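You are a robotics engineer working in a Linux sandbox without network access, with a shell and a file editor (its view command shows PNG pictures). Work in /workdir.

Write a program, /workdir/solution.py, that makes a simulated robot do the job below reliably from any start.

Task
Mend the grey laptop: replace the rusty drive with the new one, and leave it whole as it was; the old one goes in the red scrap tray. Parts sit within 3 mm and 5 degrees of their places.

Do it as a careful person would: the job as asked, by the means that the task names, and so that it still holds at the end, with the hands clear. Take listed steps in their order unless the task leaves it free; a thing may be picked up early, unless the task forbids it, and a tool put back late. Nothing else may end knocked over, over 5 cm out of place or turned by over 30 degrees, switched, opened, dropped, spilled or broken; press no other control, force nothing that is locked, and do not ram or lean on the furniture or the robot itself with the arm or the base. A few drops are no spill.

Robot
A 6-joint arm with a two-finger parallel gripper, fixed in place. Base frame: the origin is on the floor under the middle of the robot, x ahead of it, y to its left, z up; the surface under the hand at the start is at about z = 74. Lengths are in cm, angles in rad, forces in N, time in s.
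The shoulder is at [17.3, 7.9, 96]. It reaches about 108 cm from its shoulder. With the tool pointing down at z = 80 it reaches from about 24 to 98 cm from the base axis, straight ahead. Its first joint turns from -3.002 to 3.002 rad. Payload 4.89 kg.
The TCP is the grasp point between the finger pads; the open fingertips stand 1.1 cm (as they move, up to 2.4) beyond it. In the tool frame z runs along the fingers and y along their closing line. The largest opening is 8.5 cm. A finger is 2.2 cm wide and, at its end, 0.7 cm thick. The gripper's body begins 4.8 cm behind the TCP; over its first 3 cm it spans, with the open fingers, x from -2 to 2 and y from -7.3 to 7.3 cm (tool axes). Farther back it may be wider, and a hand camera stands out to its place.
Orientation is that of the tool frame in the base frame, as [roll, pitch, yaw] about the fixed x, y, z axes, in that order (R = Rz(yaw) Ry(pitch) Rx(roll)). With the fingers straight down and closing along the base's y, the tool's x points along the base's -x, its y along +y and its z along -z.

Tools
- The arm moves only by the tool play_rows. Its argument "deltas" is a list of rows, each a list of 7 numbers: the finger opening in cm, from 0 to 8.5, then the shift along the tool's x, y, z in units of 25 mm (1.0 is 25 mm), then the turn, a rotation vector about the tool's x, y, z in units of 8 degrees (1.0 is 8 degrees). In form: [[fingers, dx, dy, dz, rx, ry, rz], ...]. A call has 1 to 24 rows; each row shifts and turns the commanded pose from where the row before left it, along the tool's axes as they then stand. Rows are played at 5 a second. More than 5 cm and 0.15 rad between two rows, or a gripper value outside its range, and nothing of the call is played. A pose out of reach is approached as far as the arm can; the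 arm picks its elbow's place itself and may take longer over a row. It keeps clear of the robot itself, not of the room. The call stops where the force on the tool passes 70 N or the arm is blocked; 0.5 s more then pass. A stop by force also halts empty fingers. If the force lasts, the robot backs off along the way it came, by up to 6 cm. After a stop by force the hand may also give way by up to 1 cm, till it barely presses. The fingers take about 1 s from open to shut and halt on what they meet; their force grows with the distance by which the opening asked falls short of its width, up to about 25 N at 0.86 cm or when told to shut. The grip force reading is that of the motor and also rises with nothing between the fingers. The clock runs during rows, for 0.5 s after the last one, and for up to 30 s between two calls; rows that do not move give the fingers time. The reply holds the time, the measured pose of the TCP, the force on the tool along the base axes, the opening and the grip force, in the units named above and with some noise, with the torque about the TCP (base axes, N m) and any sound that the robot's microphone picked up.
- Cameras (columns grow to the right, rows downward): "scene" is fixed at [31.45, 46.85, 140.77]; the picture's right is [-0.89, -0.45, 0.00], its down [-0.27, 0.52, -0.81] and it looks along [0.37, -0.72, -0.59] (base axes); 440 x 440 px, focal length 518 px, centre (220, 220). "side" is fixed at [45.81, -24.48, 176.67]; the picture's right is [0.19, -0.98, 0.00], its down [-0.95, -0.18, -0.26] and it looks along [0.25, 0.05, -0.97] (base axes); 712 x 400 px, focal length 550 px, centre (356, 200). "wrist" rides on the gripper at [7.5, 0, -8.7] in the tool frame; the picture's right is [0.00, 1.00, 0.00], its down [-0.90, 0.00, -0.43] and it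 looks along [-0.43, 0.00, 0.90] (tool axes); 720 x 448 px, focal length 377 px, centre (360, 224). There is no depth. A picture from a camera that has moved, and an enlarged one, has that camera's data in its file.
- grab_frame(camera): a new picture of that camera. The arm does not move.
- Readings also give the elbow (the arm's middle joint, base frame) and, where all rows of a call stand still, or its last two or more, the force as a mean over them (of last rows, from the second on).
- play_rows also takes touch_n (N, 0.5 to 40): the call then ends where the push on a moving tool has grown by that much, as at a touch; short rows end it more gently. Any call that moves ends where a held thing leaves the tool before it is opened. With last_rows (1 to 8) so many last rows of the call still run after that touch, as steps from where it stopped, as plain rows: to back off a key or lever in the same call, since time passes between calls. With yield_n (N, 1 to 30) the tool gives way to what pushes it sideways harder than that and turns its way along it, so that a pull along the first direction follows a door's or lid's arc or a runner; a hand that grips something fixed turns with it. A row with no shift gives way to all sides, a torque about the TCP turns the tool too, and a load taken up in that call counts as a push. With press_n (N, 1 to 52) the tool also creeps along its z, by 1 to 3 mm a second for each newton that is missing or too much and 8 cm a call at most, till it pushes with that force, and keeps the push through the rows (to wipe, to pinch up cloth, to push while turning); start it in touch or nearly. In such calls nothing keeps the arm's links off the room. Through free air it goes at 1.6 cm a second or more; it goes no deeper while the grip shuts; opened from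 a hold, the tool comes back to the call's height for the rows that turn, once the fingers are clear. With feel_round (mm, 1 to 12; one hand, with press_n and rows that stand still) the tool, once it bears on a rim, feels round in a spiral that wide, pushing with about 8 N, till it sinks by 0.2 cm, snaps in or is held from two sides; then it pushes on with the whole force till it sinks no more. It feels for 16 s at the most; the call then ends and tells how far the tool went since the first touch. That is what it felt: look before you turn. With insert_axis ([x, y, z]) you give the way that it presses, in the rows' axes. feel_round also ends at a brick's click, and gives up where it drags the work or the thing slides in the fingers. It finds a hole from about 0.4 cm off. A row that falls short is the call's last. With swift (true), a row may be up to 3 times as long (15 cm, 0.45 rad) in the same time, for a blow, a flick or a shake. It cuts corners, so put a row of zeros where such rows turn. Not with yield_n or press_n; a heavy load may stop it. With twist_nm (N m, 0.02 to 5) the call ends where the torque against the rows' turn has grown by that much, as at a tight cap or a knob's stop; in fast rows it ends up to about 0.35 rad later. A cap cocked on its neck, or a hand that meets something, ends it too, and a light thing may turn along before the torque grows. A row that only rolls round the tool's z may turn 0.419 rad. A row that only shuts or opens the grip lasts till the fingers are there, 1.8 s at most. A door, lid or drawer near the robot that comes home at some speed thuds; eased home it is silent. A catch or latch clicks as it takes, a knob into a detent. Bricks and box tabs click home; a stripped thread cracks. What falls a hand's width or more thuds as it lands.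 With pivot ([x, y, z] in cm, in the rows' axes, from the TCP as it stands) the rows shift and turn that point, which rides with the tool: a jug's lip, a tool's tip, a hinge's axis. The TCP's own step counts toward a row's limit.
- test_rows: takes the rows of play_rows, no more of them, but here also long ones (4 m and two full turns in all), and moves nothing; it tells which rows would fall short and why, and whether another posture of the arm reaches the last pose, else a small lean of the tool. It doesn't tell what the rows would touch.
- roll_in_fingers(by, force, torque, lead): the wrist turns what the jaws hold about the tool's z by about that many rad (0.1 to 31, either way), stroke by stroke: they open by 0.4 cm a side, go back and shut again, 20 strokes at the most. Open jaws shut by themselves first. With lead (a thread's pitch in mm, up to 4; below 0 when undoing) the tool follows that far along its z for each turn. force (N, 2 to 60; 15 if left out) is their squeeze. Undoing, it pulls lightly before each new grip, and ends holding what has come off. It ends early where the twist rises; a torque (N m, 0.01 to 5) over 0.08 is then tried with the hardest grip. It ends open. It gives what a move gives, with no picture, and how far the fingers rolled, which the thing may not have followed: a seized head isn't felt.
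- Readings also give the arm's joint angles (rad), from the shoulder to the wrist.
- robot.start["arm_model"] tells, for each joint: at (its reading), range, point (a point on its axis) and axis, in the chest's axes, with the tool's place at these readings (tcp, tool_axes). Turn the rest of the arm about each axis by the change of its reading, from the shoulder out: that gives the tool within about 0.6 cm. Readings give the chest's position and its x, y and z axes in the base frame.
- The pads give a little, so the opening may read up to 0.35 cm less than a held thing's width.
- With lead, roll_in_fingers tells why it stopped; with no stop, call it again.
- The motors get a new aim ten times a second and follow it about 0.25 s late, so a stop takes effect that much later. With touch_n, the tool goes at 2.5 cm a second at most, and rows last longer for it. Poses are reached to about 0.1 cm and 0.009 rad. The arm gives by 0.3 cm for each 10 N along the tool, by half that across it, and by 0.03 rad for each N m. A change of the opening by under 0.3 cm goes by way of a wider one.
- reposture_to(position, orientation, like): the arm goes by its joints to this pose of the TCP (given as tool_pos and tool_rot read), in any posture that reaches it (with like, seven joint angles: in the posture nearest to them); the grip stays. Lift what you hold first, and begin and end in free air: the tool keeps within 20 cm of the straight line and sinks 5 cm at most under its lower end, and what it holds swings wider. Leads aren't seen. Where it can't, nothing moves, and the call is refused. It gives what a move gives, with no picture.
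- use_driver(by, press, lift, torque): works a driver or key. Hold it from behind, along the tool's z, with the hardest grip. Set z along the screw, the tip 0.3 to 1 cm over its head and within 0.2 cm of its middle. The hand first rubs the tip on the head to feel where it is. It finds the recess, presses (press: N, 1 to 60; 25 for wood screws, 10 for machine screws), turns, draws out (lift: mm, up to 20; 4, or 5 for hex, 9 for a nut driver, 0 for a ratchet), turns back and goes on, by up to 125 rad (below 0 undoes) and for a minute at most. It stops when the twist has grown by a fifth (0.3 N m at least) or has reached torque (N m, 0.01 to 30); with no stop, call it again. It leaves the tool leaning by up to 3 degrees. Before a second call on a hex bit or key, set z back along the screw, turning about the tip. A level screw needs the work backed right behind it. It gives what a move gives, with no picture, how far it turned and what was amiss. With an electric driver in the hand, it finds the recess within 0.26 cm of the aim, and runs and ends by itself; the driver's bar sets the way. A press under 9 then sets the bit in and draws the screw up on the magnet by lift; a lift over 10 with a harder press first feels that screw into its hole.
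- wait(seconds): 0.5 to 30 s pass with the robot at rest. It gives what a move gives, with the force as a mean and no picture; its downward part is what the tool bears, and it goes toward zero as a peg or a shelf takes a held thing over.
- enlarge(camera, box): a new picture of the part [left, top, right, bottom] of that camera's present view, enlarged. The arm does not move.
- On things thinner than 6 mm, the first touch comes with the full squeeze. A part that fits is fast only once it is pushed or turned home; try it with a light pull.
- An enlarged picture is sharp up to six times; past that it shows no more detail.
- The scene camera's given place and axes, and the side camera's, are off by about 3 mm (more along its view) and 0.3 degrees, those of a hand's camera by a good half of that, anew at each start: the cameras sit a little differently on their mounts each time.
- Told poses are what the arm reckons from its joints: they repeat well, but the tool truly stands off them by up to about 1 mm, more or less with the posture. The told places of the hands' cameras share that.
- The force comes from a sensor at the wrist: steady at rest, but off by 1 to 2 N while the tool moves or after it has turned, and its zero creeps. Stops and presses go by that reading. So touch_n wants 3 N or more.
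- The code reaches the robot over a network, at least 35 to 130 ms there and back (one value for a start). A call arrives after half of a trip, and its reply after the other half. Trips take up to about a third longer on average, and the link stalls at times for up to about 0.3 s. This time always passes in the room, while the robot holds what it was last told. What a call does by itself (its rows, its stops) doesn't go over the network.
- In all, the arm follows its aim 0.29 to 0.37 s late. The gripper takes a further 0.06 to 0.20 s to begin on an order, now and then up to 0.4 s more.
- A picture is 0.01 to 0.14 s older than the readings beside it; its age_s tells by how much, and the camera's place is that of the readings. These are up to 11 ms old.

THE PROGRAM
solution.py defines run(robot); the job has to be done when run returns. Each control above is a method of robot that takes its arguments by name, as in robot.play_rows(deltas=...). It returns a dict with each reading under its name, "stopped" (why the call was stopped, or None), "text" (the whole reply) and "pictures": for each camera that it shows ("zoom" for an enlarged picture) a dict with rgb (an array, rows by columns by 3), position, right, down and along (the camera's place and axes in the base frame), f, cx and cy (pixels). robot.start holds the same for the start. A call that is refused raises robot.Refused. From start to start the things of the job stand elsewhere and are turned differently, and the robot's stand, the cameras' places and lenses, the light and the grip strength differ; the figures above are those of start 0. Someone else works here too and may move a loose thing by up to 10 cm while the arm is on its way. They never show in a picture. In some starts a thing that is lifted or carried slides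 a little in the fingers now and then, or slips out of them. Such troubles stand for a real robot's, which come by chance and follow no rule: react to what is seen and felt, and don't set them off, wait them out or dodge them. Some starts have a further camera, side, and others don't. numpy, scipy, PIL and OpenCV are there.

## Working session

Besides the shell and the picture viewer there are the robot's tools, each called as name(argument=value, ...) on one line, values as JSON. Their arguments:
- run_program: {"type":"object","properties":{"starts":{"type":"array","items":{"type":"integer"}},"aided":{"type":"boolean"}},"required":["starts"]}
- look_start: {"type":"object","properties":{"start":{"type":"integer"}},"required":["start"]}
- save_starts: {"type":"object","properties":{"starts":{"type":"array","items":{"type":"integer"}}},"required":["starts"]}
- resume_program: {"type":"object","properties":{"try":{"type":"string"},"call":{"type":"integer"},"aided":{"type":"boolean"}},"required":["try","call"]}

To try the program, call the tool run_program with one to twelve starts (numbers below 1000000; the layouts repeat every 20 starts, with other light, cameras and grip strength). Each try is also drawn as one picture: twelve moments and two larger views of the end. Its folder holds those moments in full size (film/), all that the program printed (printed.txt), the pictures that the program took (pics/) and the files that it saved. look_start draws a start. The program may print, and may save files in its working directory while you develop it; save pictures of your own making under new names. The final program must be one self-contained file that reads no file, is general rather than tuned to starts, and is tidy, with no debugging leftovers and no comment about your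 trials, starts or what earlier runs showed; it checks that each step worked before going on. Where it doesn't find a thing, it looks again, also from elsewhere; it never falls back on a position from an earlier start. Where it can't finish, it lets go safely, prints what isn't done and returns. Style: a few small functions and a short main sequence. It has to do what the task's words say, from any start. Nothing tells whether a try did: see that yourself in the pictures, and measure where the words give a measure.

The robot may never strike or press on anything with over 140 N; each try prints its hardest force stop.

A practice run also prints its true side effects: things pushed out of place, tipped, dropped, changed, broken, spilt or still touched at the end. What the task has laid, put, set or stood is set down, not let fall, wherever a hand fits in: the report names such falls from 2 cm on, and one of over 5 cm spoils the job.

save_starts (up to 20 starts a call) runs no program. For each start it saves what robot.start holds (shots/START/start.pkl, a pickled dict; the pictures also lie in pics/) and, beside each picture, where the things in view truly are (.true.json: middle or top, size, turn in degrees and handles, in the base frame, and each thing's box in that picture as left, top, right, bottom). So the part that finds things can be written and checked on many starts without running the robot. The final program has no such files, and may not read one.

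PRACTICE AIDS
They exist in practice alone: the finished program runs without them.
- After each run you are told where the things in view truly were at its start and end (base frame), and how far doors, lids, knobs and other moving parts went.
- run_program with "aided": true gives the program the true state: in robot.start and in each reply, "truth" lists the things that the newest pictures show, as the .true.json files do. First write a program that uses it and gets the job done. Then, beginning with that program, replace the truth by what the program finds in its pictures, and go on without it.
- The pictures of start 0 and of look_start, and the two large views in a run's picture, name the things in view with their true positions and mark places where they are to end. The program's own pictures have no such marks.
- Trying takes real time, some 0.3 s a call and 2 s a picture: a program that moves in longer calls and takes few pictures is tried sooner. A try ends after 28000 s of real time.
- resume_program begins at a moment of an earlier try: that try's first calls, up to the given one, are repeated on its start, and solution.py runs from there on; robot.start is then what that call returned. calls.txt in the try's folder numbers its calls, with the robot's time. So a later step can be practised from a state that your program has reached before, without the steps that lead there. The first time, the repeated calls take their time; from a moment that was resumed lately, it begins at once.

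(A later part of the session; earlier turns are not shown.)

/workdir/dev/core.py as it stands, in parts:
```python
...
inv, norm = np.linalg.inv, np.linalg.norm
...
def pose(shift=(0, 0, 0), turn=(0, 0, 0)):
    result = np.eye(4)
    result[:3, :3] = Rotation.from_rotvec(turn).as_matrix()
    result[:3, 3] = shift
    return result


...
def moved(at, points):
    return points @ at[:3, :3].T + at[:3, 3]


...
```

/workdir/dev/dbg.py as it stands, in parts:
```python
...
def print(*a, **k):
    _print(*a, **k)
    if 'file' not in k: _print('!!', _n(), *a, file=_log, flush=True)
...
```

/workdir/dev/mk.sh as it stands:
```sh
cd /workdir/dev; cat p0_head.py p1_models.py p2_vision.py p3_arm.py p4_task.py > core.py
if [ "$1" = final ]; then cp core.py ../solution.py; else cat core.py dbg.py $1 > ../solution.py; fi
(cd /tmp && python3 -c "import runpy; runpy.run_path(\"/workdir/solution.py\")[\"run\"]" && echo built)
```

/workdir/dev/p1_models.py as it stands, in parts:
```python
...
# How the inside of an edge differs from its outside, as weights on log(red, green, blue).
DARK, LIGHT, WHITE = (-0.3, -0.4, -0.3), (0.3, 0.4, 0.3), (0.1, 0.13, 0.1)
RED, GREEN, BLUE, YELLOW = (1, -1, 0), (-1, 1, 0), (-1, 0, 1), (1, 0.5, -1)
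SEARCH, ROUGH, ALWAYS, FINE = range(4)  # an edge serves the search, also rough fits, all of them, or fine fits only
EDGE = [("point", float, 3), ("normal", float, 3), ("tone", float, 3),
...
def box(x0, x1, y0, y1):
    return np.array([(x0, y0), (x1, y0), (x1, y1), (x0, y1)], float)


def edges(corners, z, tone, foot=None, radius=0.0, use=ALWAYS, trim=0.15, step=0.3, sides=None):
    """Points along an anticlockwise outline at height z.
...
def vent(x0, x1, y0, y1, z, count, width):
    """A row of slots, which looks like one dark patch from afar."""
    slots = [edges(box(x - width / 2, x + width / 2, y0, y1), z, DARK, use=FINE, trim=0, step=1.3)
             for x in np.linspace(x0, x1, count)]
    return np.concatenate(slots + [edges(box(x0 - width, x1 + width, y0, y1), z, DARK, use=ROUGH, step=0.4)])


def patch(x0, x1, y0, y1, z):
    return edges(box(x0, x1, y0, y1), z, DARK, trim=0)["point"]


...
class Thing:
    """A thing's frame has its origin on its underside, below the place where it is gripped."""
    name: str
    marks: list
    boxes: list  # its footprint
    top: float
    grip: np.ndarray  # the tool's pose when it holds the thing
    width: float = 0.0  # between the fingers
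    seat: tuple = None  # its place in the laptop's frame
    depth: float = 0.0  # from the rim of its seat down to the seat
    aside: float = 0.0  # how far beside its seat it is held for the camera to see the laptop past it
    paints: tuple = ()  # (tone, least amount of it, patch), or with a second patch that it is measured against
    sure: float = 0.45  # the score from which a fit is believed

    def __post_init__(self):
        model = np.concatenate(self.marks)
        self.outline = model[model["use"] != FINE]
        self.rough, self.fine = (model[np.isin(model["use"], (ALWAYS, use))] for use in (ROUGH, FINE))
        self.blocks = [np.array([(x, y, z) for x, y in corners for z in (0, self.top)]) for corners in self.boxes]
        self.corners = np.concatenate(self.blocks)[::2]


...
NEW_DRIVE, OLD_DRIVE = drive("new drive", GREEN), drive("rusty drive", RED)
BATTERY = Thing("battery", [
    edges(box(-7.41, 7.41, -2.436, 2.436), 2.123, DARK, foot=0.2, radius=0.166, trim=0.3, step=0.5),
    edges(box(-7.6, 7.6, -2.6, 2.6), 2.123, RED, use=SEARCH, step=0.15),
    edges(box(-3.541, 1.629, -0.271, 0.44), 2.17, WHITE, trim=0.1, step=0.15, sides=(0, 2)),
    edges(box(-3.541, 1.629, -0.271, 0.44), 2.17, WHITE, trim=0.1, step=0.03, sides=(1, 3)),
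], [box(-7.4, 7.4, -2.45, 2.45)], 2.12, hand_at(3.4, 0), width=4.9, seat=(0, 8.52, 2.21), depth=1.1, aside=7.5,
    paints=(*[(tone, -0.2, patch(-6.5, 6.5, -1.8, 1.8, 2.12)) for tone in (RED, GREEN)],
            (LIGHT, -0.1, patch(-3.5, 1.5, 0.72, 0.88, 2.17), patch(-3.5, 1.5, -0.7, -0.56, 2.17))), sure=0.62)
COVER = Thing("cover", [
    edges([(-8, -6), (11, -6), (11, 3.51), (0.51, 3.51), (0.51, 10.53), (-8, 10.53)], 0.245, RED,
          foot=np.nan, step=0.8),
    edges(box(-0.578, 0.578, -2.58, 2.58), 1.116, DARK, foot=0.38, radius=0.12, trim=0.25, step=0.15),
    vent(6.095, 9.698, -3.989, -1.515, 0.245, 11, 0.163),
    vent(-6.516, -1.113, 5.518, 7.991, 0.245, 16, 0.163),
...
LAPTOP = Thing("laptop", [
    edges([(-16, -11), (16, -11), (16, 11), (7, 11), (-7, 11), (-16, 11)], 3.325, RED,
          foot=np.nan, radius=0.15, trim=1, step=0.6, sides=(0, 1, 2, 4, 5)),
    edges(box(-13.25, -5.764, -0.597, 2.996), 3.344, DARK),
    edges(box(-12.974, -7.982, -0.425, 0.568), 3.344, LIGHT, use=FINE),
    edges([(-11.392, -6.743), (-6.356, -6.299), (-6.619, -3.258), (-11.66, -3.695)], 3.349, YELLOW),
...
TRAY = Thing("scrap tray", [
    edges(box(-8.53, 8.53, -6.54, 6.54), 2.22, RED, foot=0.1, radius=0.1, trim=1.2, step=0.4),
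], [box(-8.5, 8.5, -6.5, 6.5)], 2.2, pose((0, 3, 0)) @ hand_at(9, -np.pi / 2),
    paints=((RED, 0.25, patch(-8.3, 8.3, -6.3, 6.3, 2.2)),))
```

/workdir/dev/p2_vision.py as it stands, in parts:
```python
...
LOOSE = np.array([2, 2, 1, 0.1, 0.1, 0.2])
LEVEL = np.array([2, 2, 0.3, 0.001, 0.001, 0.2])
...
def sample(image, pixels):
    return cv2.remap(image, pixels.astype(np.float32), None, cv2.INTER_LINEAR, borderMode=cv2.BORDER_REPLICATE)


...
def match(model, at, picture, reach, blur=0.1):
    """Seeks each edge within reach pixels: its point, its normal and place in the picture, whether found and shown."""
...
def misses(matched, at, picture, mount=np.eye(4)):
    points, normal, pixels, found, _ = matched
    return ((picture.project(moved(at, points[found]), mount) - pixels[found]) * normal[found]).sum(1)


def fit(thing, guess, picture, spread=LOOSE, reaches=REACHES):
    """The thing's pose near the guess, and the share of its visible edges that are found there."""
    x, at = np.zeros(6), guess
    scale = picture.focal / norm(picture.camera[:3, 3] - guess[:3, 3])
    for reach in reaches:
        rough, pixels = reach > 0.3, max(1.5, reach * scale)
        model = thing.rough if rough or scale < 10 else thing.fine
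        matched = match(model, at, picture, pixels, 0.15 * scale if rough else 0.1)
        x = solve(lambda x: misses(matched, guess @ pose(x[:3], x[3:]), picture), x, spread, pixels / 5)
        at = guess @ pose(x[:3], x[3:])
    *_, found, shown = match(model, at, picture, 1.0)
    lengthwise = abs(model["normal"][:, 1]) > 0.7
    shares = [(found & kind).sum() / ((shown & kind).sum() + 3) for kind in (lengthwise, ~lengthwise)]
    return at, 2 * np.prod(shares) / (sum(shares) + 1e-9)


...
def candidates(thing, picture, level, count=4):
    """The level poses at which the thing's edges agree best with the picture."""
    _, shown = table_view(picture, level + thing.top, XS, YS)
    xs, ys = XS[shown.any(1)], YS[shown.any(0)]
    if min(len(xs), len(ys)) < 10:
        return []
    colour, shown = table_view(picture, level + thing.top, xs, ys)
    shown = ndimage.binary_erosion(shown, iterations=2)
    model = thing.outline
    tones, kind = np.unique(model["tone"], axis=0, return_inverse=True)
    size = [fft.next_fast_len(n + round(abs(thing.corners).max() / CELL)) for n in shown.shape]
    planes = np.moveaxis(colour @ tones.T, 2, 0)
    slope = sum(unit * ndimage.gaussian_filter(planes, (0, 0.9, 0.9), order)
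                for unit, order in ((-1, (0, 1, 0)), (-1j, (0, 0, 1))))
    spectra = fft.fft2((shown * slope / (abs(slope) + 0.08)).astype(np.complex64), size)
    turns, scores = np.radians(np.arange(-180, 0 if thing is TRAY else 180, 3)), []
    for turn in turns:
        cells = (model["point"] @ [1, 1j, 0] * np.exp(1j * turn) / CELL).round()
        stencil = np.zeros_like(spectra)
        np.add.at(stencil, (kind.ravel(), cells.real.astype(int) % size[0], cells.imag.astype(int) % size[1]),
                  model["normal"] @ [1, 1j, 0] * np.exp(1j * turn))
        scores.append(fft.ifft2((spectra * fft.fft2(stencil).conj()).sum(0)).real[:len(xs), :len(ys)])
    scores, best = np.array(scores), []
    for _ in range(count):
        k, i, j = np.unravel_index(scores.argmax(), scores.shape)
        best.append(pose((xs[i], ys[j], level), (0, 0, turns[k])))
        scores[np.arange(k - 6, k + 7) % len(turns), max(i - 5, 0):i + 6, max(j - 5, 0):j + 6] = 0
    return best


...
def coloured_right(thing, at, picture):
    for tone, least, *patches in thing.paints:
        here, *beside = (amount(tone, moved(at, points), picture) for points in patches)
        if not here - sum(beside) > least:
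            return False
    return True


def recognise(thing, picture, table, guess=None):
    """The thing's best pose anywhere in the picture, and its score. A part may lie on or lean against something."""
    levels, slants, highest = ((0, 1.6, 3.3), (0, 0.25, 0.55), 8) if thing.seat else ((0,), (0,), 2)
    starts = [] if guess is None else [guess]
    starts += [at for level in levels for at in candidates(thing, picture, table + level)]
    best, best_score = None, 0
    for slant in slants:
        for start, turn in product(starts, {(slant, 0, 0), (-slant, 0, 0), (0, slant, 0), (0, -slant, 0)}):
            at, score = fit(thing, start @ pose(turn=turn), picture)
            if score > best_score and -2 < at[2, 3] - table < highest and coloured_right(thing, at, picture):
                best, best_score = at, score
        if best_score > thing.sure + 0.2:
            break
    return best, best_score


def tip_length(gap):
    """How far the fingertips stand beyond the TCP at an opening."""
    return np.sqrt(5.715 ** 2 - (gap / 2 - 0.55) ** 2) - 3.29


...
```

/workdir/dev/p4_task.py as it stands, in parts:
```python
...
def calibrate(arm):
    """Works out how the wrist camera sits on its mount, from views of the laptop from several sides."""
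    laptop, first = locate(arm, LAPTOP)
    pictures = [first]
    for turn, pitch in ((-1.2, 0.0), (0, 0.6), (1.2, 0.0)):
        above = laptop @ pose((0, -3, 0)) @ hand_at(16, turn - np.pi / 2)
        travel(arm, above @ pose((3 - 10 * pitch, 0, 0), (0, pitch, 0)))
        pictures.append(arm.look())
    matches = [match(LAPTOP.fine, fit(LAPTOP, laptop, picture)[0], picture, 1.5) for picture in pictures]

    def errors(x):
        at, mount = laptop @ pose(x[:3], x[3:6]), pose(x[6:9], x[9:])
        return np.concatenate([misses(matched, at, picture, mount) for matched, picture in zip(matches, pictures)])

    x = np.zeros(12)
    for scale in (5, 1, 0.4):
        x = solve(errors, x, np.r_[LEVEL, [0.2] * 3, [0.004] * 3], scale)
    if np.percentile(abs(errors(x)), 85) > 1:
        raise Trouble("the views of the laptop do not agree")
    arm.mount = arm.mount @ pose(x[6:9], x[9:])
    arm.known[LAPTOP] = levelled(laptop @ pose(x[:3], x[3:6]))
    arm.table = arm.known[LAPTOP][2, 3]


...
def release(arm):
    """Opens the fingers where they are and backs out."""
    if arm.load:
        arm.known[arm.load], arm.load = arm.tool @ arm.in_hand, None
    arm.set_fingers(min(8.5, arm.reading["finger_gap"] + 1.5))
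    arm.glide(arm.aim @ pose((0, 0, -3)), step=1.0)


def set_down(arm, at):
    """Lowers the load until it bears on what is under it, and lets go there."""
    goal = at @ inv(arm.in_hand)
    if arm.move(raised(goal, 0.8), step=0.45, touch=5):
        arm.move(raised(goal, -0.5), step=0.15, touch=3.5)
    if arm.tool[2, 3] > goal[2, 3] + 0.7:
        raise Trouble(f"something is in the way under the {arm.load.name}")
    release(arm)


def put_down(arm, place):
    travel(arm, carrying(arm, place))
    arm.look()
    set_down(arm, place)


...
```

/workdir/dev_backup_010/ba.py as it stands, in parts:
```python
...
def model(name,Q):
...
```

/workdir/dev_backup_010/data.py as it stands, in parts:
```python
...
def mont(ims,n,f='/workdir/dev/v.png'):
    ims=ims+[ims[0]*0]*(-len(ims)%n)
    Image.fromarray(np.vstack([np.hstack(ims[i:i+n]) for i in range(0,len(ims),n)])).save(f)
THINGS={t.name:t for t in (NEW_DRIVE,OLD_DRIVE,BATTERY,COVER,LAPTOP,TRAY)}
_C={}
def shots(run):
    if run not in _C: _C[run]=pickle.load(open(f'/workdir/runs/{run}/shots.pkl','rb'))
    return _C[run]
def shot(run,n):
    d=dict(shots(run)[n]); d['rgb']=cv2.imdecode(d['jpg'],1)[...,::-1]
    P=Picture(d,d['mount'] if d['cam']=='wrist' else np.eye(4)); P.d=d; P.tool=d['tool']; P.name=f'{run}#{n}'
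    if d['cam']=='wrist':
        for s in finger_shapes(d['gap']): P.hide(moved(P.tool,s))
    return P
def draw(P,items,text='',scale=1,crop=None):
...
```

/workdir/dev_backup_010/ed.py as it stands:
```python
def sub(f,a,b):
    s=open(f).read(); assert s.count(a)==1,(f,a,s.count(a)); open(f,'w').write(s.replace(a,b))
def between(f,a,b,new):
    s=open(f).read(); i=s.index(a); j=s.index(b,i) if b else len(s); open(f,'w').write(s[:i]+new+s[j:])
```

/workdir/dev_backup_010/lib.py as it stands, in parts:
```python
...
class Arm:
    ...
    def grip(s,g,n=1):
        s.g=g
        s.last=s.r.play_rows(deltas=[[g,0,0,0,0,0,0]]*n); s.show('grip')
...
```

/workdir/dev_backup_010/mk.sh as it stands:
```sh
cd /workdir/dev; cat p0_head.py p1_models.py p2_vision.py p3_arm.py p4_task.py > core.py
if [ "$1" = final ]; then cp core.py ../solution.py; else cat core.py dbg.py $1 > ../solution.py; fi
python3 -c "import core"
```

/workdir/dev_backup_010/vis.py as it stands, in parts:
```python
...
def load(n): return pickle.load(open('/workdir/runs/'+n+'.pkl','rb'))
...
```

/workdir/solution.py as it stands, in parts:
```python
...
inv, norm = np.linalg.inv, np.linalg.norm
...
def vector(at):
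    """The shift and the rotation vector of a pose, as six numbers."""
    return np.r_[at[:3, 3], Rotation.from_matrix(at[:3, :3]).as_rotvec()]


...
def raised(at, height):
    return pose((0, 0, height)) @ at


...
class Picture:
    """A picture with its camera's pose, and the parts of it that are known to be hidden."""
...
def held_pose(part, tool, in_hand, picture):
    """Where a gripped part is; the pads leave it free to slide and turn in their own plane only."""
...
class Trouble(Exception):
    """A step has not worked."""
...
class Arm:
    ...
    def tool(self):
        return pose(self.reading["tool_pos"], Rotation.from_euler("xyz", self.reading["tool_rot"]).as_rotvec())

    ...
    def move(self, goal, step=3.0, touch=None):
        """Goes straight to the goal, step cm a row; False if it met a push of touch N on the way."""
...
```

View /workdir/dev/v.png

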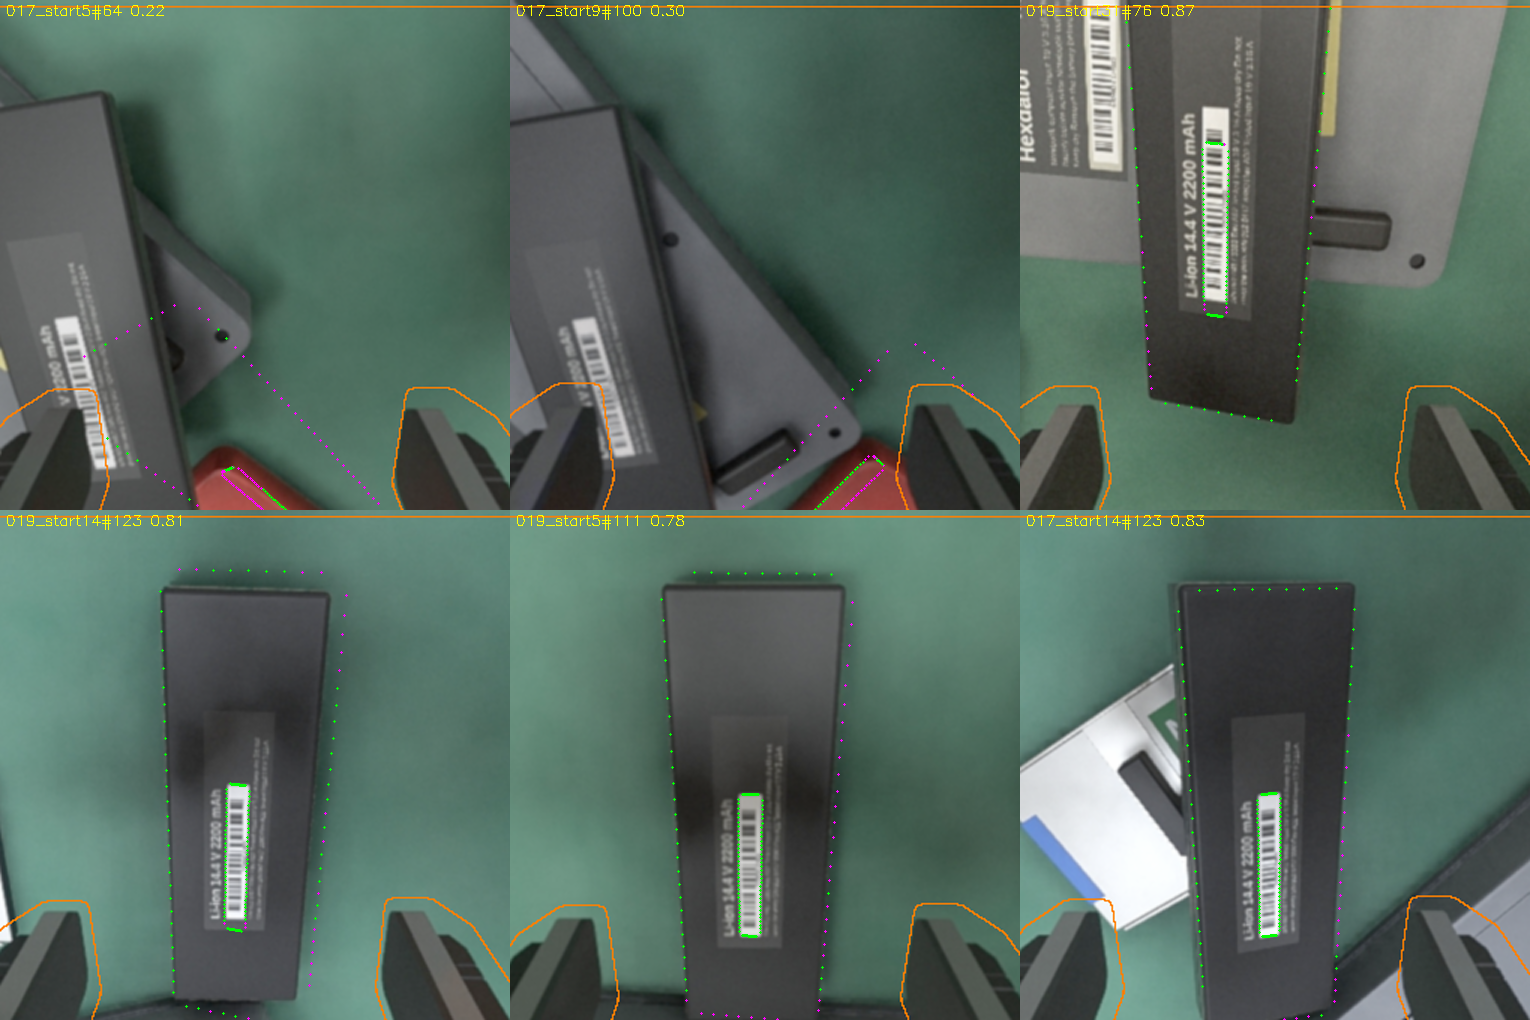

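```bash
cd /workdir/dev; python3 - <<'EOF'
from ed import *
between('p2_vision.py','def recognise','def tip_length','''def recognise(thing, picture, table, guess=None):
    """The thing's best pose anywhere in the picture, and its score. A part may lie on or lean against something."""
    levels, slants, highest = ((0, 1.6, 3.3), (0, 0.25, 0.55), 8) if thing.seat else ((0,), (0,), 2)
    starts = [] if guess is None else [guess]
    starts += [at for level in levels for at in candidates(thing, picture, table + level)]
    best, best_score = None, 0
    for slant in slants:
        turns = {(slant, 0, 0), (-slant, 0, 0), (0, slant, 0), (0, -slant, 0)}
        for start, turn, spread in product(starts, turns, [LOOSE] if slant else [LEVEL, LOOSE]):
            at, score = fit(thing, start @ pose(turn=turn), picture, spread)
            if score > best_score and -2 < at[2, 3] - table < highest and coloured_right(thing, at, picture):
                best, best_score = at, score
        if best_score > thing.sure + 0.2:
            break
    return best, best_score


''')
sub('p1_models.py','(0.1, 0.13, 0.1)','(0.08, 0.1, 0.08)')
EOF
bash mk.sh; cp cases.pkl cases_hard.pkl; cp cases_all.pkl cases.pkl; time python3 bench.py b3
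cat > neg.py <<'EOF'
import os; os.environ['OMP_NUM_THREADS']=os.environ['OPENBLAS_NUM_THREADS']='1'
from data import *
import data,glob,sys,time,random,multiprocessing as mp
cv2.setNumThreads(1)
KEY={'laptop':('grey laptop',(0,0.1,2.1)),'battery':('slim battery',(0,0,1.06)),'cover':('grey bay cover',(1.5,2.26,0.55)),'new drive':('new drive',(0,0,0.9)),'rusty drive':('rusty drive',(0,0,0.9)),'scrap tray':('scrap',(0,0,0.4))}
def one(r):
    random.seed(r); S=shots(r); out=[]
    far=[n for n,s in S.items() if s['cam']=='scene' or s['position'][2]>105]
    for n in random.sample(far,2)+random.sample([n for n in S if n not in far and not S[n]['load']],1):
        P=shot(r,n); T={t['name']:t for s in list(S.values())[:1]+[P.d] for t in s['truth'] or []}
        for name,th in THINGS.items():
            at,sc=recognise(th,P,P.d['table']); k,o=KEY[name]
            e=99 if at is None or k not in T else norm(moved(at,np.array(o))-T[k].get('centre',T[k].get('top')))
            out.append((name,r,n,P.d['cam'],sc,e))
    data._C.clear(); return out
if __name__=='__main__':
    runs=[d.split('/')[-1] for d in sorted(glob.glob('/workdir/runs/01[29]_*'))][::1][:22]
    with mp.Pool() as p: R=sum(p.map(one,runs,chunksize=1),[])
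    for name in THINGS:
        F=sorted([r for r in R if r[0]==name and r[5]>4],key=lambda r:-r[4])[:4]
        print(name,'false top',[(r[1],r[2],r[3][0],round(float(r[4]),2),round(float(r[5]))) for r in F])
        for cam in ('scene','wrist'):
            G=[r[4] for r in R if r[0]==name and r[5]<=4 and r[3]==cam]
            if G: print('   true',cam,len(G),np.percentile(G,[0,10,50]).round(2))
EOF
time timeout 330 python3 neg.py
```

```text
built
414 wrong&believed 5 wrong&rejected 5 right&rejected 0 time 0.66
right scores pct [0.77 0.83 0.84 0.89 0.94] err [0.16 0.23 0.34]
017_start13 63 sc 0.00 e 9.00 dtilt 0 dyaw 0 tilt 16
017_start13 84 sc 0.00 e 9.00 dtilt 0 dyaw 0 tilt 16
017_start13 105 sc 0.00 e 9.00 dtilt 0 dyaw 0 tilt 16
017_start16 88 sc 0.83 e 0.36 dtilt -16 dyaw 0 tilt 16
017_start16 116 sc 0.83 e 0.28 dtilt -11 dyaw 0 tilt 17
017_start17 73 sc 0.82 e 0.46 dtilt -17 dyaw -0 tilt 17
017_start17 99 sc 0.91 e 0.69 dtilt 4 dyaw 0 tilt 0
017_start18 44 sc 0.82 e 0.21 dtilt -7 dyaw -0 tilt 16
017_start5 64 sc 0.12 e 11.49 dtilt 10 dyaw 41 tilt 6
017_start9 100 sc 0.25 e 11.68 dtilt 30 dyaw 135 tilt 0
new drive false top [('019_start19', 136, 's', 0.85, 4), ('019_start1', 95, 'w', 0.25, 41), ('012_start9', 3, 'w', 0.23, 49), ('012_start7', 26, 'w', 0.18, 43)]
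   true scene 20 [0.75 0.89 0.96]
   true wrist 10 [0.29 0.83 0.93]
rusty drive false top [('012_start9', 24, 'w', 0.44, 42), ('019_start4', 12, 'w', 0.43, 37), ('012_start1', 24, 'w', 0.42, 48), ('012_start4', 46, 'w', 0.42, 37)]
battery false top [('012_start12', 1, 's', 0.84, 5), ('019_start18', 119, 's', 0.44, 19), ('012_start14', 1, 's', 0.41, 23), ('012_start14', 24, 's', 0.36, 32)]
   true scene 3 [0.78 0.8  0.86]
   true wrist 24 [0.26 0.5  0.89]
cover false top [('012_start14', 1, 's', 0.72, 4), ('012_start13', 1, 's', 0.69, 4), ('019_start13', 1, 's', 0.69, 4), ('012_start10', 1, 's', 0.66, 27)]
   true scene 12 [0.62 0.65 0.7 ]
   true wrist 25 [0.54 0.66 0.74]
laptop false top [('012_start12', 24, 's', 0.41, 7), ('012_start15', 37, 'w', 0.38, 74), ('012_start14', 24, 's', 0.36, 8), ('012_start6', 39, 'w', 0.31, 37)]
   true scene 20 [0.58 0.74 0.88]
   true wrist 33 [0.7  0.91 0.96]
scrap tray false top [('012_start14', 24, 's', 0.72, 75), ('019_start31', 14, 'w', 0.68, 56), ('019_start14', 134, 'w', 0.63, 62), ('012_start9', 22, 's', 0.53, 36)]
   true scene 19 [0.55 0.88 0.95]
   true wrist 19 [0.48 0.62 0.95]
real	2m22.634s
user	4m31.898s
sys	0m6.996s

real	4m10.521s
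user	7m57.609s
sys	0m17.694s
```

```bash
cd /workdir/dev; python3 - <<'EOF'
from ed import *
sub('p1_models.py','sure: float = 0.45','sure: float = 0.5')
sub('p1_models.py','sure=0.62','sure=0.65')
sub('p1_models.py','''    paints=((RED, 0.25, patch(-8.3, 8.3, -6.3, 6.3, 2.2)),))''','''    paints=((RED, 0.25, patch(-8.3, 8.3, -6.3, 6.3, 2.2)), (GREEN, -0.05, patch(-9.5, 9.5, -7.5, 7.5, 1.1))))''')
between('p4_task.py','def set_down','def put_down','''def set_down(arm, at):
    """Lowers the load until it bears on what is under it, and lets go there."""
    goal = at @ inv(arm.in_hand)
    if arm.move(raised(goal, 0.8), step=0.45, touch=5) and arm.move(raised(goal, -1.2), step=0.15, touch=3.5):
        raise Trouble(f"nothing bears the {arm.load.name}")
    if arm.tool[2, 3] > goal[2, 3] + 0.7:
        raise Trouble(f"something is in the way under the {arm.load.name}")
    release(arm)


''')
EOF
bash mk.sh
cat > t12.py <<'EOF'
from data import *
import data,glob,importlib.util
src=open('/workdir/runs/014_start100/solution.py').read().split('# ---- development logging')[0]
open('oldcore.py','w').write(src); import oldcore as O
D=[]
for d in sorted(glob.glob('/workdir/runs/01[14]_*')):
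    r=d.split('/')[-1]; S=shots(r)
    ns=[n for n,s in S.items() if s['load']=='battery' and s['cam']=='wrist']
    for n in ns[-1:]:
        P=shot(r,n); ih=P.d['in_hand']
        a=O.held_pose(O.BATTERY,P.tool,ih,P); b=held_pose(BATTERY,P.tool,ih,P)
        v=vector(inv(a)@b)*[10,10,10,1e3,1e3,1e3]; D.append(v)
        print(r,n,v.round(2),'old',(vector(BATTERY.grip@inv(P.tool)@a)*[10,10,10,1e3,1e3,1e3]).round(1),round(fit(BATTERY,b,P,np.ones(6)*1e-4,(0.07,))[1],2))
    data._C.clear()
print(np.mean(D,0).round(2),np.std(D,0).round(2))
for r,n in (('012_start14',24),('019_start31',14),('019_start14',134),('012_start9',22)):
    P=shot(r,n); print(r,n,recognise(TRAY,P,74)[1])
for s in range(20):
    st=pickle.load(open(f'/workdir/shots/{s}/start.pkl','rb')); P=Picture(st['pictures']['scene'])
    print(s,*['%.2f/%.2f'%(recognise(a,P,74)[1],O.recognise(b,P,74)[1]) for a,b in ((TRAY,O.TRAY),)],end='; ')
EOF
python3 -c "
import numpy as np; np.set_printoptions(suppress=True,linewidth=200); exec(open('t12.py').read())"
```

```text
built
011_start37 125 [0.04 0.   0.08 0.01 0.81 0.1 ] old [-0.2  0.5 -0.5  4.7 -7.6  1. ] 0.95
011_start39 142 [0.03 0.   0.09 0.17 1.75 0.06] old [ 0.   0.6 -0.2  6.8  0.6 -3.3] 0.95
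011_start40 127 [-0.16  0.   -0.15  0.02  0.8   0.23] old [-0.3  1.2 -0.6 -0.6  1.3  2.6] 0.96
011_start42 170 [ 0.   -0.01 -0.08  0.04 -2.19 -0.15] old [-0.1  1.6 -0.8  0.9 -0.8 -1. ] 0.87
011_start43 140 [-0.37  0.08 -0.45  3.66  1.57  0.76] old [-0.   0.2 -0.9  0.8 -4.2 -0.4] 0.96
011_start46 131 [-0.26 -0.01 -0.3  -0.26  0.79 -0.17] old [-0.6  0.1 -0.6  7.  -4.9  1.9] 0.95
011_start48 152 [-0.25  0.02 -0.24  0.91 -0.27 -0.6 ] old [ 0.1  1.3 -0.2  4.9 -4.1  1.5] 0.95
011_start49 129 [-0.02  0.02  0.01  0.84 -1.   -0.08] old [ 0.7 -0.9 -0.4  0.2 -1.6  3.8] 0.96
011_start53 137 [-0.09  0.    0.09  0.36  0.61 -0.05] old [ 0.3  0.4  0.1  8.1 -3.6 -0.4] 0.95
011_start56 119 [ 0.07  0.02  0.03  0.95 -1.46 -0.14] old [ 0.1  0.5 -1.4  8.4 -1.4 -2.7] 0.95
011_start58 161 [-0.01  0.04 -0.15  1.82 -5.87 -0.51] old [-0.3 -1.1 -0.8 -7.4 -2.4  2.4] 0.91
011_start71 174 [ 0.1   0.03 -0.23  0.49 -7.73 -0.55] old [ -0.4  -1.5  -1.  -12.8   1.1   0.5] 0.84
014_start100 147 [ 0.03  0.04 -0.2   3.22 -3.61 -0.07] old [-0.8 -0.9 -0.5 -3.   2.4  0.7] 0.95
014_start101 139 [-0.01  0.02  0.05  1.09 -1.38 -0.  ] old [-0.7 -0.3 -0.3  6.9 -4.8  0.2] 0.95
014_start102 179 [-0.   -0.01  0.01 -0.4  -2.02  0.26] old [-0.1  0.9 -0.9 -1.2 -2.8  0.6] 0.96
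014_start103 179 [-0.13 -0.05 -0.22 -2.79 -0.45 -0.07] old [-0.5 -1.3 -1.1  1.5 -7.7  3. ] 0.96
014_start104 160 [ 0.02  0.02 -0.03  0.76 -1.52 -0.17] old [  1.3   0.4  -1.6   4.2 -10.3   2. ] 0.95
014_start105 127 [ 0.09 -0.01  0.15 -0.53  1.78  0.14] old [-0.5 -0.9 -0.3  5.8 -2.4  3.3] 0.95
014_start106 159 [-0.48  0.1  -0.56  3.16  4.87  0.69] old [-1.4 -0.9 -0.5 -0.3 -4.9 -2.4] 0.95
014_start107 163 [-0.28 -0.01 -0.32 -0.2  -0.06 -0.18] old [-0.3  0.9 -0.6 -0.2 -4.3  1.3] 0.95
014_start108 175 [-0.09 -0.01 -0.12 -0.52 -0.25  0.07] old [-0.2  0.6  0.3  0.6 -2.7  0. ] 0.95
014_start109 179 [-0.06  0.04 -0.08  2.09  1.83 -0.23] old [-1.  -1.  -0.4  7.2 -7.5  0.1] 0.96
014_start110 127 [-0.    0.02 -0.01  0.92 -0.12 -0.16] old [ 0.9  0.7 -0.5  7.8 -5.7 -1.2] 0.95
014_start111 137 [-0.11 -0.03 -0.21 -3.15  0.03 -0.15] old [-0.1 -0.6  0.5  0.2 -1.6 -4.8] 0.96
[-0.08  0.01 -0.12  0.53 -0.55 -0.04] [0.15 0.03 0.18 1.56 2.54 0.31]
012_start14 24 0
019_start31 14 0.6784841071149741
019_start14 134 0.6256910564629202
012_start9 22 0
0 0.95/0.95; 1 0.95/0.95; 2 0.95/0.95; 3 0.55/0.43; 4 0.95/0.95; 5 0.95/0.95; 6 0.95/0.95; 7 0.94/0.91; 8 0.95/0.95; 9 0.95/0.95; 10 0.95/0.95; 11 0.92/0.88; 12 0.95/0.95; 13 0.53/0.95; 14 0.51/0.93; 15 0.95/0.95; 16 0.54/0.84; 17 0.95/0.95; 18 0.57/0.95; 19 0.91/0.86; 
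```

```bash
cd /workdir/dev; python3 - <<'EOF'
from ed import *
f='p1_models.py'
between(f,'SEARCH, ROUGH','EDGE =','SEARCH, ROUGH, FINE, PROOF, ALWAYS = 1, 2, 4, 8, 15  # an edge serves the search, rough fits, fine fits, the score\n')
sub(f,'use=FINE, trim=0','use=FINE | PROOF, trim=0')
sub(f,'''    return np.concatenate(slots + [edges(box(x0 - width, x1 + width, y0, y1), z, DARK, use=ROUGH, step=0.4)])''',
'''    whole = edges(box(x0 - width, x1 + width, y0, y1), z, DARK, use=SEARCH | ROUGH, step=0.4)
    return np.concatenate(slots + [whole])''')
sub(f,'LIGHT, use=FINE)','LIGHT, use=FINE | PROOF)')
between(f,'        self.outline =','        self.blocks','''        self.edges = {use: model[model["use"] & use > 0] for use in (SEARCH, ROUGH, FINE, PROOF)}
''')
between(f,'BATTERY = Thing','], [box(-7.4,','''BARCODE = box(-3.541, 1.629, -0.271, 0.44)
BATTERY = Thing("battery", [
    edges(box(-7.41, 7.41, -2.436, 2.436), 2.123, DARK, foot=0.2, radius=0.166, trim=0.3),
    edges(box(-7.6, 7.6, -2.6, 2.6), 2.123, RED, use=SEARCH, step=0.15),
    edges(BARCODE, 2.17, WHITE, trim=0.1, step=0.13),
    edges(BARCODE, 2.17, WHITE, use=ROUGH | PROOF, trim=0.1, step=0.022, sides=(1, 3)),
''')
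sub(f,'(GREEN, -0.05, patch(-9.5, 9.5, -7.5, 7.5, 1.1))','(GREEN, -0.05, patch(-11.5, 11.5, -9.5, 9.5, 1.1))')
f='p2_vision.py'
sub(f,'model = thing.rough if rough or scale < 10 else thing.fine','model = thing.edges[ROUGH if rough or scale < 10 else FINE]')
sub(f,'''    *_, found, shown = match(model''','''    model = thing.edges[ROUGH if scale < 10 else PROOF]
    *_, found, shown = match(model''')
sub(f,'thing.outline','thing.edges[SEARCH]')
sub('p4_task.py','''    matches = [match(LAPTOP.fine, fit''','''    matches = [match(LAPTOP.edges[FINE], fit''')
sub('data.py','th.fine','th.edges[PROOF]')
EOF
bash mk.sh; python3 -c "
import numpy as np; np.set_printoptions(suppress=True,linewidth=200); exec(open('t12.py').read())" | tail -6; python3 bench.py b4; python3 - <<'EOF'
from data import *
ims=[]
for r,n,th in (('019_start31',14,TRAY),('019_start14',134,TRAY),('012_start9',24,OLD_DRIVE),('012_start10',1,COVER)):
    P=shot(r,n); at,sc=recognise(th,P,74); ims.append(draw(P,[(th,at)] if at is not None else [],'%.2f'%sc))
mont(ims,2)
EOF
```

```text
built
[-0.07 -0.   -0.03 -0.19 -0.2   0.02] [0.16 0.01 0.05 0.83 1.08 0.07]
012_start14 24 0
019_start31 14 0.6784841071149741
019_start14 134 0.6256910564629202
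012_start9 22 0.489539748454535
0 0.95/0.95; 1 0.95/0.95; 2 0.95/0.95; 3 0.55/0.43; 4 0.95/0.95; 5 0.95/0.95; 6 0.95/0.95; 7 0.94/0.91; 8 0.95/0.95; 9 0.95/0.95; 10 0.95/0.95; 11 0.92/0.88; 12 0.95/0.95; 13 0.95/0.95; 14 0.95/0.93; 15 0.95/0.95; 16 0.90/0.84; 17 0.95/0.95; 18 0.95/0.95; 19 0.91/0.86; 414 wrong&believed 7 wrong&rejected 9 right&rejected 0 time 0.82
right scores pct [0.76 0.77 0.84 0.92 0.95] err [0.15 0.21 0.43]
017_start13 63 sc 0.00 e 9.00 dtilt 0 dyaw 0 tilt 16
017_start13 84 sc 0.00 e 9.00 dtilt 0 dyaw 0 tilt 16
017_start13 105 sc 0.00 e 9.00 dtilt 0 dyaw 0 tilt 16
017_start17 99 sc 0.92 e 0.80 dtilt 3 dyaw -0 tilt 0
017_start4 70 sc 0.14 e 12.01 dtilt 6 dyaw 46 tilt 7
017_start4 157 sc 0.59 e 1.15 dtilt 18 dyaw 1 tilt 0
017_start5 64 sc 0.17 e 7.01 dtilt -4 dyaw 14 tilt 6
017_start9 68 sc 0.26 e 8.86 dtilt 1 dyaw 145 tilt 14
017_start9 100 sc 0.28 e 11.06 dtilt 11 dyaw 134 tilt 0
019_start13 30 sc 0.70 e 1.60 dtilt 14 dyaw -0 tilt 0
019_start31 76 sc 0.75 e 0.20 dtilt -8 dyaw -1 tilt 15
019_start31 82 sc 0.79 e 0.14 dtilt -7 dyaw -1 tilt 15
019_start5 96 sc 0.79 e 0.51 dtilt 6 dyaw -1 tilt 0
019_start5 107 sc 0.65 e 0.95 dtilt 13 dyaw 0 tilt 0
019_start5 111 sc 0.80 e 0.98 dtilt 12 dyaw 0 tilt 0
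019_start5 114 sc 0.70 e 0.91 dtilt 10 dyaw -1 tilt 0
```

View /workdir/dev/v.png

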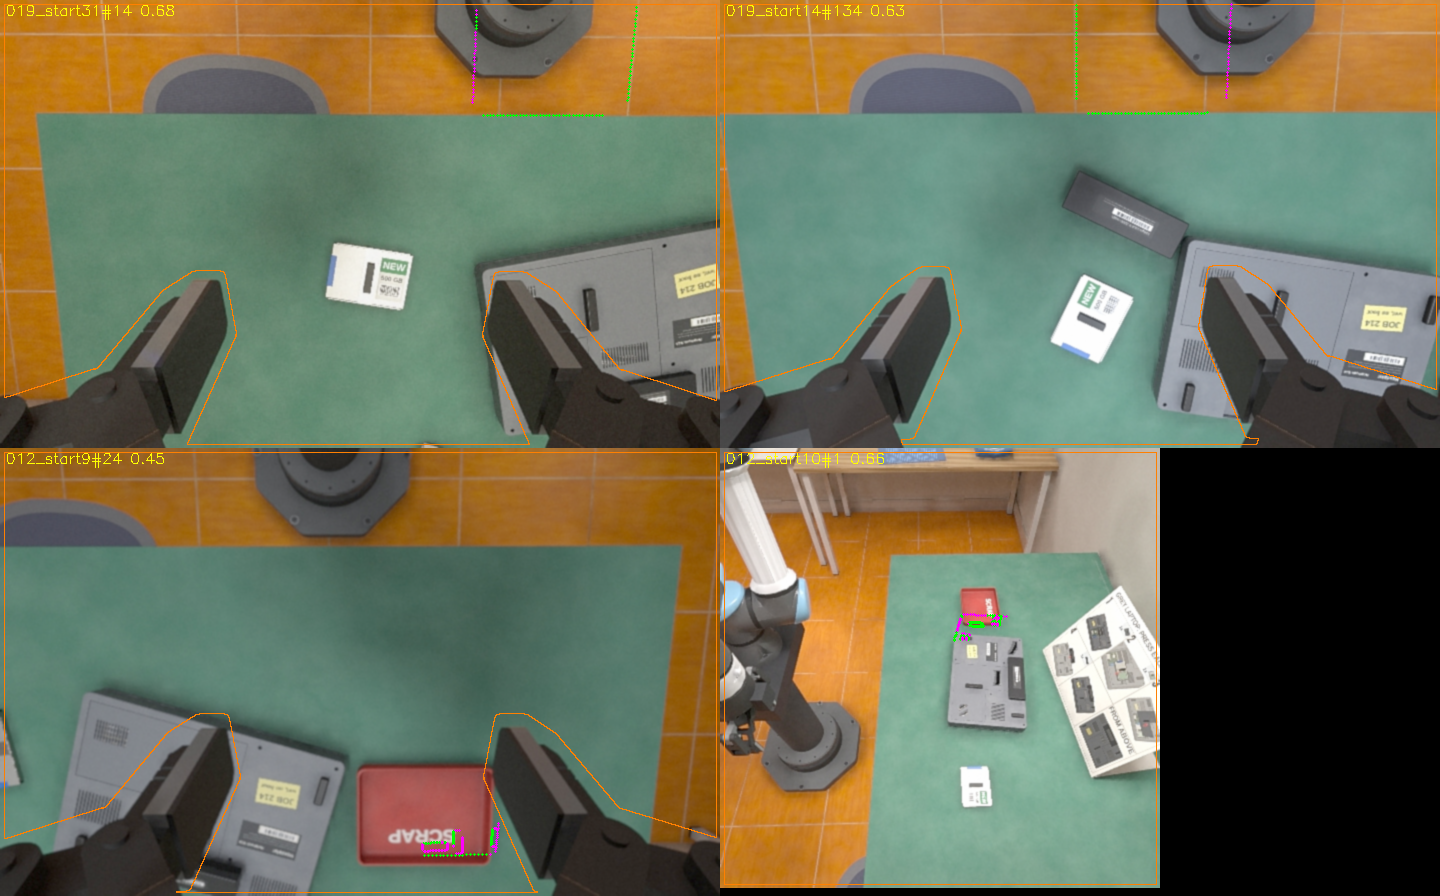

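```bash
cd /workdir/dev; python3 - <<'EOF'
from ed import *
f='p1_models.py'
sub(f,'use=ROUGH | PROOF, trim=0.1, step=0.022','use=ALWAYS - FINE, trim=0.1, step=0.022')
sub(f,'paints=((RED, 0.25, patch(-8.3, 8.3, -6.3, 6.3, 2.2)), (GREEN, -0.05, patch(-11.5, 11.5, -9.5, 9.5, 1.1))))','paints=((CRIMSON, 0.25, patch(-8.3, 8.3, -6.3, 6.3, 2.2)),))')
sub(f,'RED, GREEN, BLUE, YELLOW = (1, -1, 0), (-1, 1, 0), (-1, 0, 1), (1, 0.5, -1)','RED, GREEN, BLUE, YELLOW, CRIMSON = (1, -1, 0), (-1, 1, 0), (-1, 0, 1), (1, 0.5, -1), (1, -2, 1)')
EOF
bash mk.sh; python3 -c "
import numpy as np; np.set_printoptions(suppress=True,linewidth=200); exec(open('t12.py').read())" | cut -c1-330 | awk 'NR>24 || /\[ ?-?0\.[1-9]/'; python3 bench.py b5;  python3 st.py 011 014 | cut -c1-150
```

```text
built
011_start37 125 [ 0.05  0.01  0.02  0.37 -0.53  0.11] old [-0.2  0.5 -0.5  4.7 -7.6  1. ] 0.97
011_start40 127 [-0.17 -0.01 -0.06 -0.42 -0.87  0.05] old [-0.3  1.2 -0.6 -0.6  1.3  2.6] 0.97
011_start42 170 [ 0.06 -0.01  0.01 -0.05  0.05  0.11] old [-0.1  1.6 -0.8  0.9 -0.8 -1. ] 0.97
011_start43 140 [-0.36  0.01 -0.1   0.65 -3.03 -0.11] old [-0.   0.2 -0.9  0.8 -4.2 -0.4] 0.97
011_start46 131 [-0.28 -0.01 -0.07 -0.33  0.21 -0.11] old [-0.6  0.1 -0.6  7.  -4.9  1.9] 0.97
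011_start48 152 [-0.27  0.01 -0.04  0.11  1.3   0.06] old [ 0.1  1.3 -0.2  4.9 -4.1  1.5] 0.97
011_start49 129 [ 0.   -0.01  0.01 -0.34 -0.04 -0.06] old [ 0.7 -0.9 -0.4  0.2 -1.6  3.8] 0.97
011_start53 137 [ 0.   -0.   -0.01 -0.11 -0.03  0.07] old [ 0.3  0.4  0.1  8.1 -3.6 -0.4] 0.97
011_start56 119 [ 0.08  0.01  0.03  0.55 -0.01 -0.02] old [ 0.1  0.5 -1.4  8.4 -1.4 -2.7] 0.97
011_start58 161 [-0.    0.    0.   -0.01  0.01 -0.01] old [-0.3 -1.1 -0.8 -7.4 -2.4  2.4] 0.97
011_start71 174 [ 0.09 -0.05 -0.14 -3.52 -3.89 -0.05] old [ -0.4  -1.5  -1.  -12.8   1.1   0.5] 0.9
014_start100 147 [ 0.01 -0.    0.01 -0.08 -0.03 -0.05] old [-0.8 -0.9 -0.5 -3.   2.4  0.7] 0.97
014_start101 139 [-0.   -0.    0.   -0.15 -0.13  0.02] old [-0.7 -0.3 -0.3  6.9 -4.8  0.2] 0.97
014_start102 179 [-0.   -0.   -0.01 -0.24  0.04  0.01] old [-0.1  0.9 -0.9 -1.2 -2.8  0.6] 0.97
014_start103 179 [-0.12 -0.02 -0.09 -1.57 -0.22  0.01] old [-0.5 -1.3 -1.1  1.5 -7.7  3. ] 0.97
014_start105 127 [ 0.1  -0.01  0.02 -0.55 -0.2   0.12] old [-0.5 -0.9 -0.3  5.8 -2.4  3.3] 0.97
014_start106 159 [-0.51  0.01 -0.11  0.52  0.99  0.08] old [-1.4 -0.9 -0.5 -0.3 -4.9 -2.4] 0.92
014_start107 163 [-0.29 -0.   -0.05 -0.23  0.64  0.05] old [-0.3  0.9 -0.6 -0.2 -4.3  1.3] 0.97
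014_start108 175 [-0.09 -0.   -0.06 -0.23  0.65  0.06] old [-0.2  0.6  0.3  0.6 -2.7  0. ] 0.97
014_start110 127 [0.   0.   0.   0.05 0.13 0.11] old [ 0.9  0.7 -0.5  7.8 -5.7 -1.2] 0.97
014_start111 137 [-0.12  0.   -0.07  0.18  0.02 -0.  ] old [-0.1 -0.6  0.5  0.2 -1.6 -4.8] 0.97
[-0.07 -0.   -0.03 -0.19 -0.2   0.02] [0.16 0.01 0.05 0.83 1.08 0.07]
012_start14 24 0
019_start31 14 0
019_start14 134 0
012_start9 22 0
0 0.95/0.95; 1 0.95/0.95; 2 0.95/0.95; 3 0.55/0.43; 4 0.95/0.95; 5 0.95/0.95; 6 0.95/0.95; 7 0.94/0.91; 8 0.95/0.95; 9 0.95/0.95; 10 0.95/0.95; 11 0.92/0.88; 12 0.95/0.95; 13 0.95/0.95; 14 0.95/0.93; 15 0.95/0.95; 16 0.90/0.84; 17 0.95/0.95; 18 0.95/0.95; 19 0.91/0.86; 
414 wrong&believed 3 wrong&rejected 8 right&rejected 0 time 0.82
right scores pct [0.76 0.77 0.84 0.91 0.95] err [0.15 0.21 0.46]
017_start13 63 sc 0.00 e 9.00 dtilt 0 dyaw 0 tilt 16
017_start13 84 sc 0.00 e 9.00 dtilt 0 dyaw 0 tilt 16
017_start13 105 sc 0.00 e 9.00 dtilt 0 dyaw 0 tilt 16
017_start4 157 sc 0.59 e 1.15 dtilt 18 dyaw 1 tilt 0
017_start5 64 sc 0.17 e 7.01 dtilt -4 dyaw 14 tilt 6
017_start9 100 sc 0.28 e 11.06 dtilt 11 dyaw 134 tilt 0
019_start31 82 sc 0.79 e 0.14 dtilt -7 dyaw -1 tilt 15
019_start5 96 sc 0.79 e 0.50 dtilt 6 dyaw -1 tilt 0
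019_start5 100 sc 0.61 e 1.11 dtilt 12 dyaw -1 tilt 0
019_start5 107 sc 0.63 e 0.94 dtilt 12 dyaw 0 tilt 0
019_start5 111 sc 0.80 e 0.98 dtilt 12 dyaw 0 tilt 0
011_start37 pppsss | n+ c+ b+ | bat88 cov69 hbat73 hcov65 hnew82 hrus73 lap85 new76 rus81 scr79 | tr 0 
011_start39 pppsss | n+ c+ b+ | bat88 cov65 hbat73 hcov68 hnew80 hrus75 lap85 new75 rus81 scr93 | tr 1 
011_start40 pppsss | n+ c+ b+ | bat88 cov66 hbat82 hcov66 hnew81 hrus76 lap91 new93 rus81 scr85 | tr 0 
011_start42 pppsss | n+ c+ b-(10.7) b+ | bat88 cov69 hbat73 hcov73 hnew79 hrus67 lap82 new88 rus86 scr75 | tr 2 
011_start43 pppsss | n+ c+ b+ | bat88 cov69 hbat86 hcov73 hnew83 hrus80 lap86 new92 rus80 scr80 | tr 0 
011_start46 pppsss | n+ c+ b+ | bat88 cov68 hbat73 hcov77 hnew85 hrus78 lap85 new92 rus80 scr89 | tr 0 
011_start48 pppsss | n+ c+ b+ | bat84 cov69 hbat73 hcov73 hnew81 hrus75 lap85 new92 rus81 scr81 | tr 1 
011_start49 pppsss | n+ c+ b+ | bat88 cov64 hbat74 hcov68 hnew80 hrus78 lap86 new90 rus81 scr86 | tr 0 
011_start53 pppsss | n+ c+ b+ | bat79 cov71 hbat73 hcov69 hnew79 hrus76 lap82 new90 rus83 scr88 | tr 0 
011_start56 pppsss | n+ c+ b+ | bat88 cov69 hbat73 hcov71 hnew72 hrus75 lap86 new93 rus81 scr85 | tr 0 
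011_start58 pppsss | n+ c+ b+ | bat73 cov69 hbat88 hcov73 hnew81 hrus79 lap88 new91 rus80 scr87 | tr 2 
011_start71 pppsss | n+ c+ b-(3.4) b-(9.7) b+ | bat90 cov67 hbat88 hcov72 hnew83 hrus76 lap89 new91 rus81 scr87 | tr 1 
014_start100 pppsss | n+ c+ b+ | bat88 cov68 hbat88 hcov73 hnew81 hrus76 lap85 new93 rus89 scr90 | tr 0 
014_start101 pppsss | n+ c+ b+ | bat82 cov69 hbat88 hcov72 hnew80 hrus77 lap85 new86 rus83 scr93 | tr 0 
014_start102 pppsss | n+ c+ b+ | bat80 cov67 hbat76 hcov71 hnew81 hrus78 lap82 new93 rus88 scr93 | tr 3 
014_start103 pppss | n+ c+ | bat83 cov71 hbat79 hcov74 hnew81 hrus73 lap90 new47 rus83 scr89 | tr 6 
014_start104 pppsss | n+ c+ b+ | bat73 cov71 hbat73 hcov76 hnew80 hrus79 lap85 new90 rus90 scr75 | tr 2 
014_start105 pppsss | n+ c+ b+ | bat88 cov67 hbat73 hcov66 hnew82 hrus77 lap66 new93 rus81 scr84 | tr 0 
014_start106 pppsss | n+ c+ b+ | bat88 cov67 hbat73 hcov73 hnew89 hrus78 lap88 new92 rus88 scr82 | tr 0 
014_start107 pppsss | n+ c+ b+ | bat84 cov69 hbat73 hcov73 hnew83 hrus77 lap72 new90 rus86 scr80 | tr 2 
014_start108 pppsss | n+ c+ b+ | bat88 cov65 hbat73 hcov72 hnew80 hrus65 lap89 new0 rus86 scr93 | tr 2 
014_start109 pppsss | n+ c+ b+ | bat88 cov69 hbat84 hcov66 hnew82 hrus75 lap83 new88 rus83 scr93 | tr 2 
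014_start110 pppsss | n+ c+ b+ | bat88 cov67 hbat73 hcov76 hnew81 hrus78 lap87 new92 rus86 scr80 | tr 0 
014_start111 pppsss | n+ c+ b+ | bat88 cov75 hbat84 hcov73 hnew83 hrus80 lap86 new84 rus83 scr78 | tr 0 
```

```bash
cd /workdir/dev; cat > t13.py <<'EOF'
from data import *
import oldcore as O
np.set_printoptions(suppress=True,linewidth=200)
ims=[]
for r,n in (('014_start106',159),('011_start43',140),('011_start46',131),('014_start105',127),('014_start101',139)):
    P=shot(r,n); ih=P.d['in_hand']
    for nm,at in (('old',O.held_pose(O.BATTERY,P.tool,ih,P)),('new',held_pose(BATTERY,P.tool,ih,P))):
        m=BATTERY.edges[FINE]; M=match(m,at,P,3.0); e=np.full(len(m),np.nan); e[M[3]]=misses(M,at,P)
        x=m['point'][:,0].round(1); c=abs(m['normal'][:,0])>.5
        print(r,nm,[(float(v),int((c&(x==v)&M[4]).sum()),round(float(np.nanmedian(e[c&(x==v)])),2)) for v in np.unique(x[c])])
    if len(ims)<3: ims.append(draw(P,[(BATTERY,at)],'',2,(250,0,470,448)))
mont(ims,3)
EOF
python3 t13.py 2>/dev/null
```

```text
014_start106 old [(-7.2, 0, nan), (-3.5, 4, 0.13), (1.6, 4, -0.11), (7.2, 14, 2.04)]
014_start106 new [(-7.2, 0, nan), (-3.5, 4, 0.92), (1.6, 4, -1.17), (7.2, 14, 0.15)]
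011_start43 old [(-7.2, 14, -0.26), (-3.5, 4, 0.5), (1.6, 4, 0.12), (7.2, 14, 1.46)]
011_start43 new [(-7.2, 14, -0.27), (-3.5, 4, 0.88), (1.6, 4, -0.97), (7.2, 14, 0.05)]
011_start46 old [(-7.2, 0, nan), (-3.5, 4, 0.1), (1.6, 4, 0.08), (7.2, 14, 1.15)]
011_start46 new [(-7.2, 0, nan), (-3.5, 4, 0.55), (1.6, 4, -0.53), (7.2, 14, 0.08)]
014_start105 old [(-7.2, 2, -1.1), (-3.5, 4, -0.21), (1.6, 4, -0.12), (7.2, 14, -0.36)]
014_start105 new [(-7.2, 5, -1.22), (-3.5, 4, -0.5), (1.6, 4, 0.03), (7.2, 14, -0.28)]
014_start101 old [(-7.2, 0, nan), (-3.5, 4, -0.2), (1.6, 4, 0.45), (7.2, 14, -0.09)]
014_start101 new [(-7.2, 0, nan), (-3.5, 4, -0.17), (1.6, 4, 0.42), (7.2, 14, -0.11)]
```

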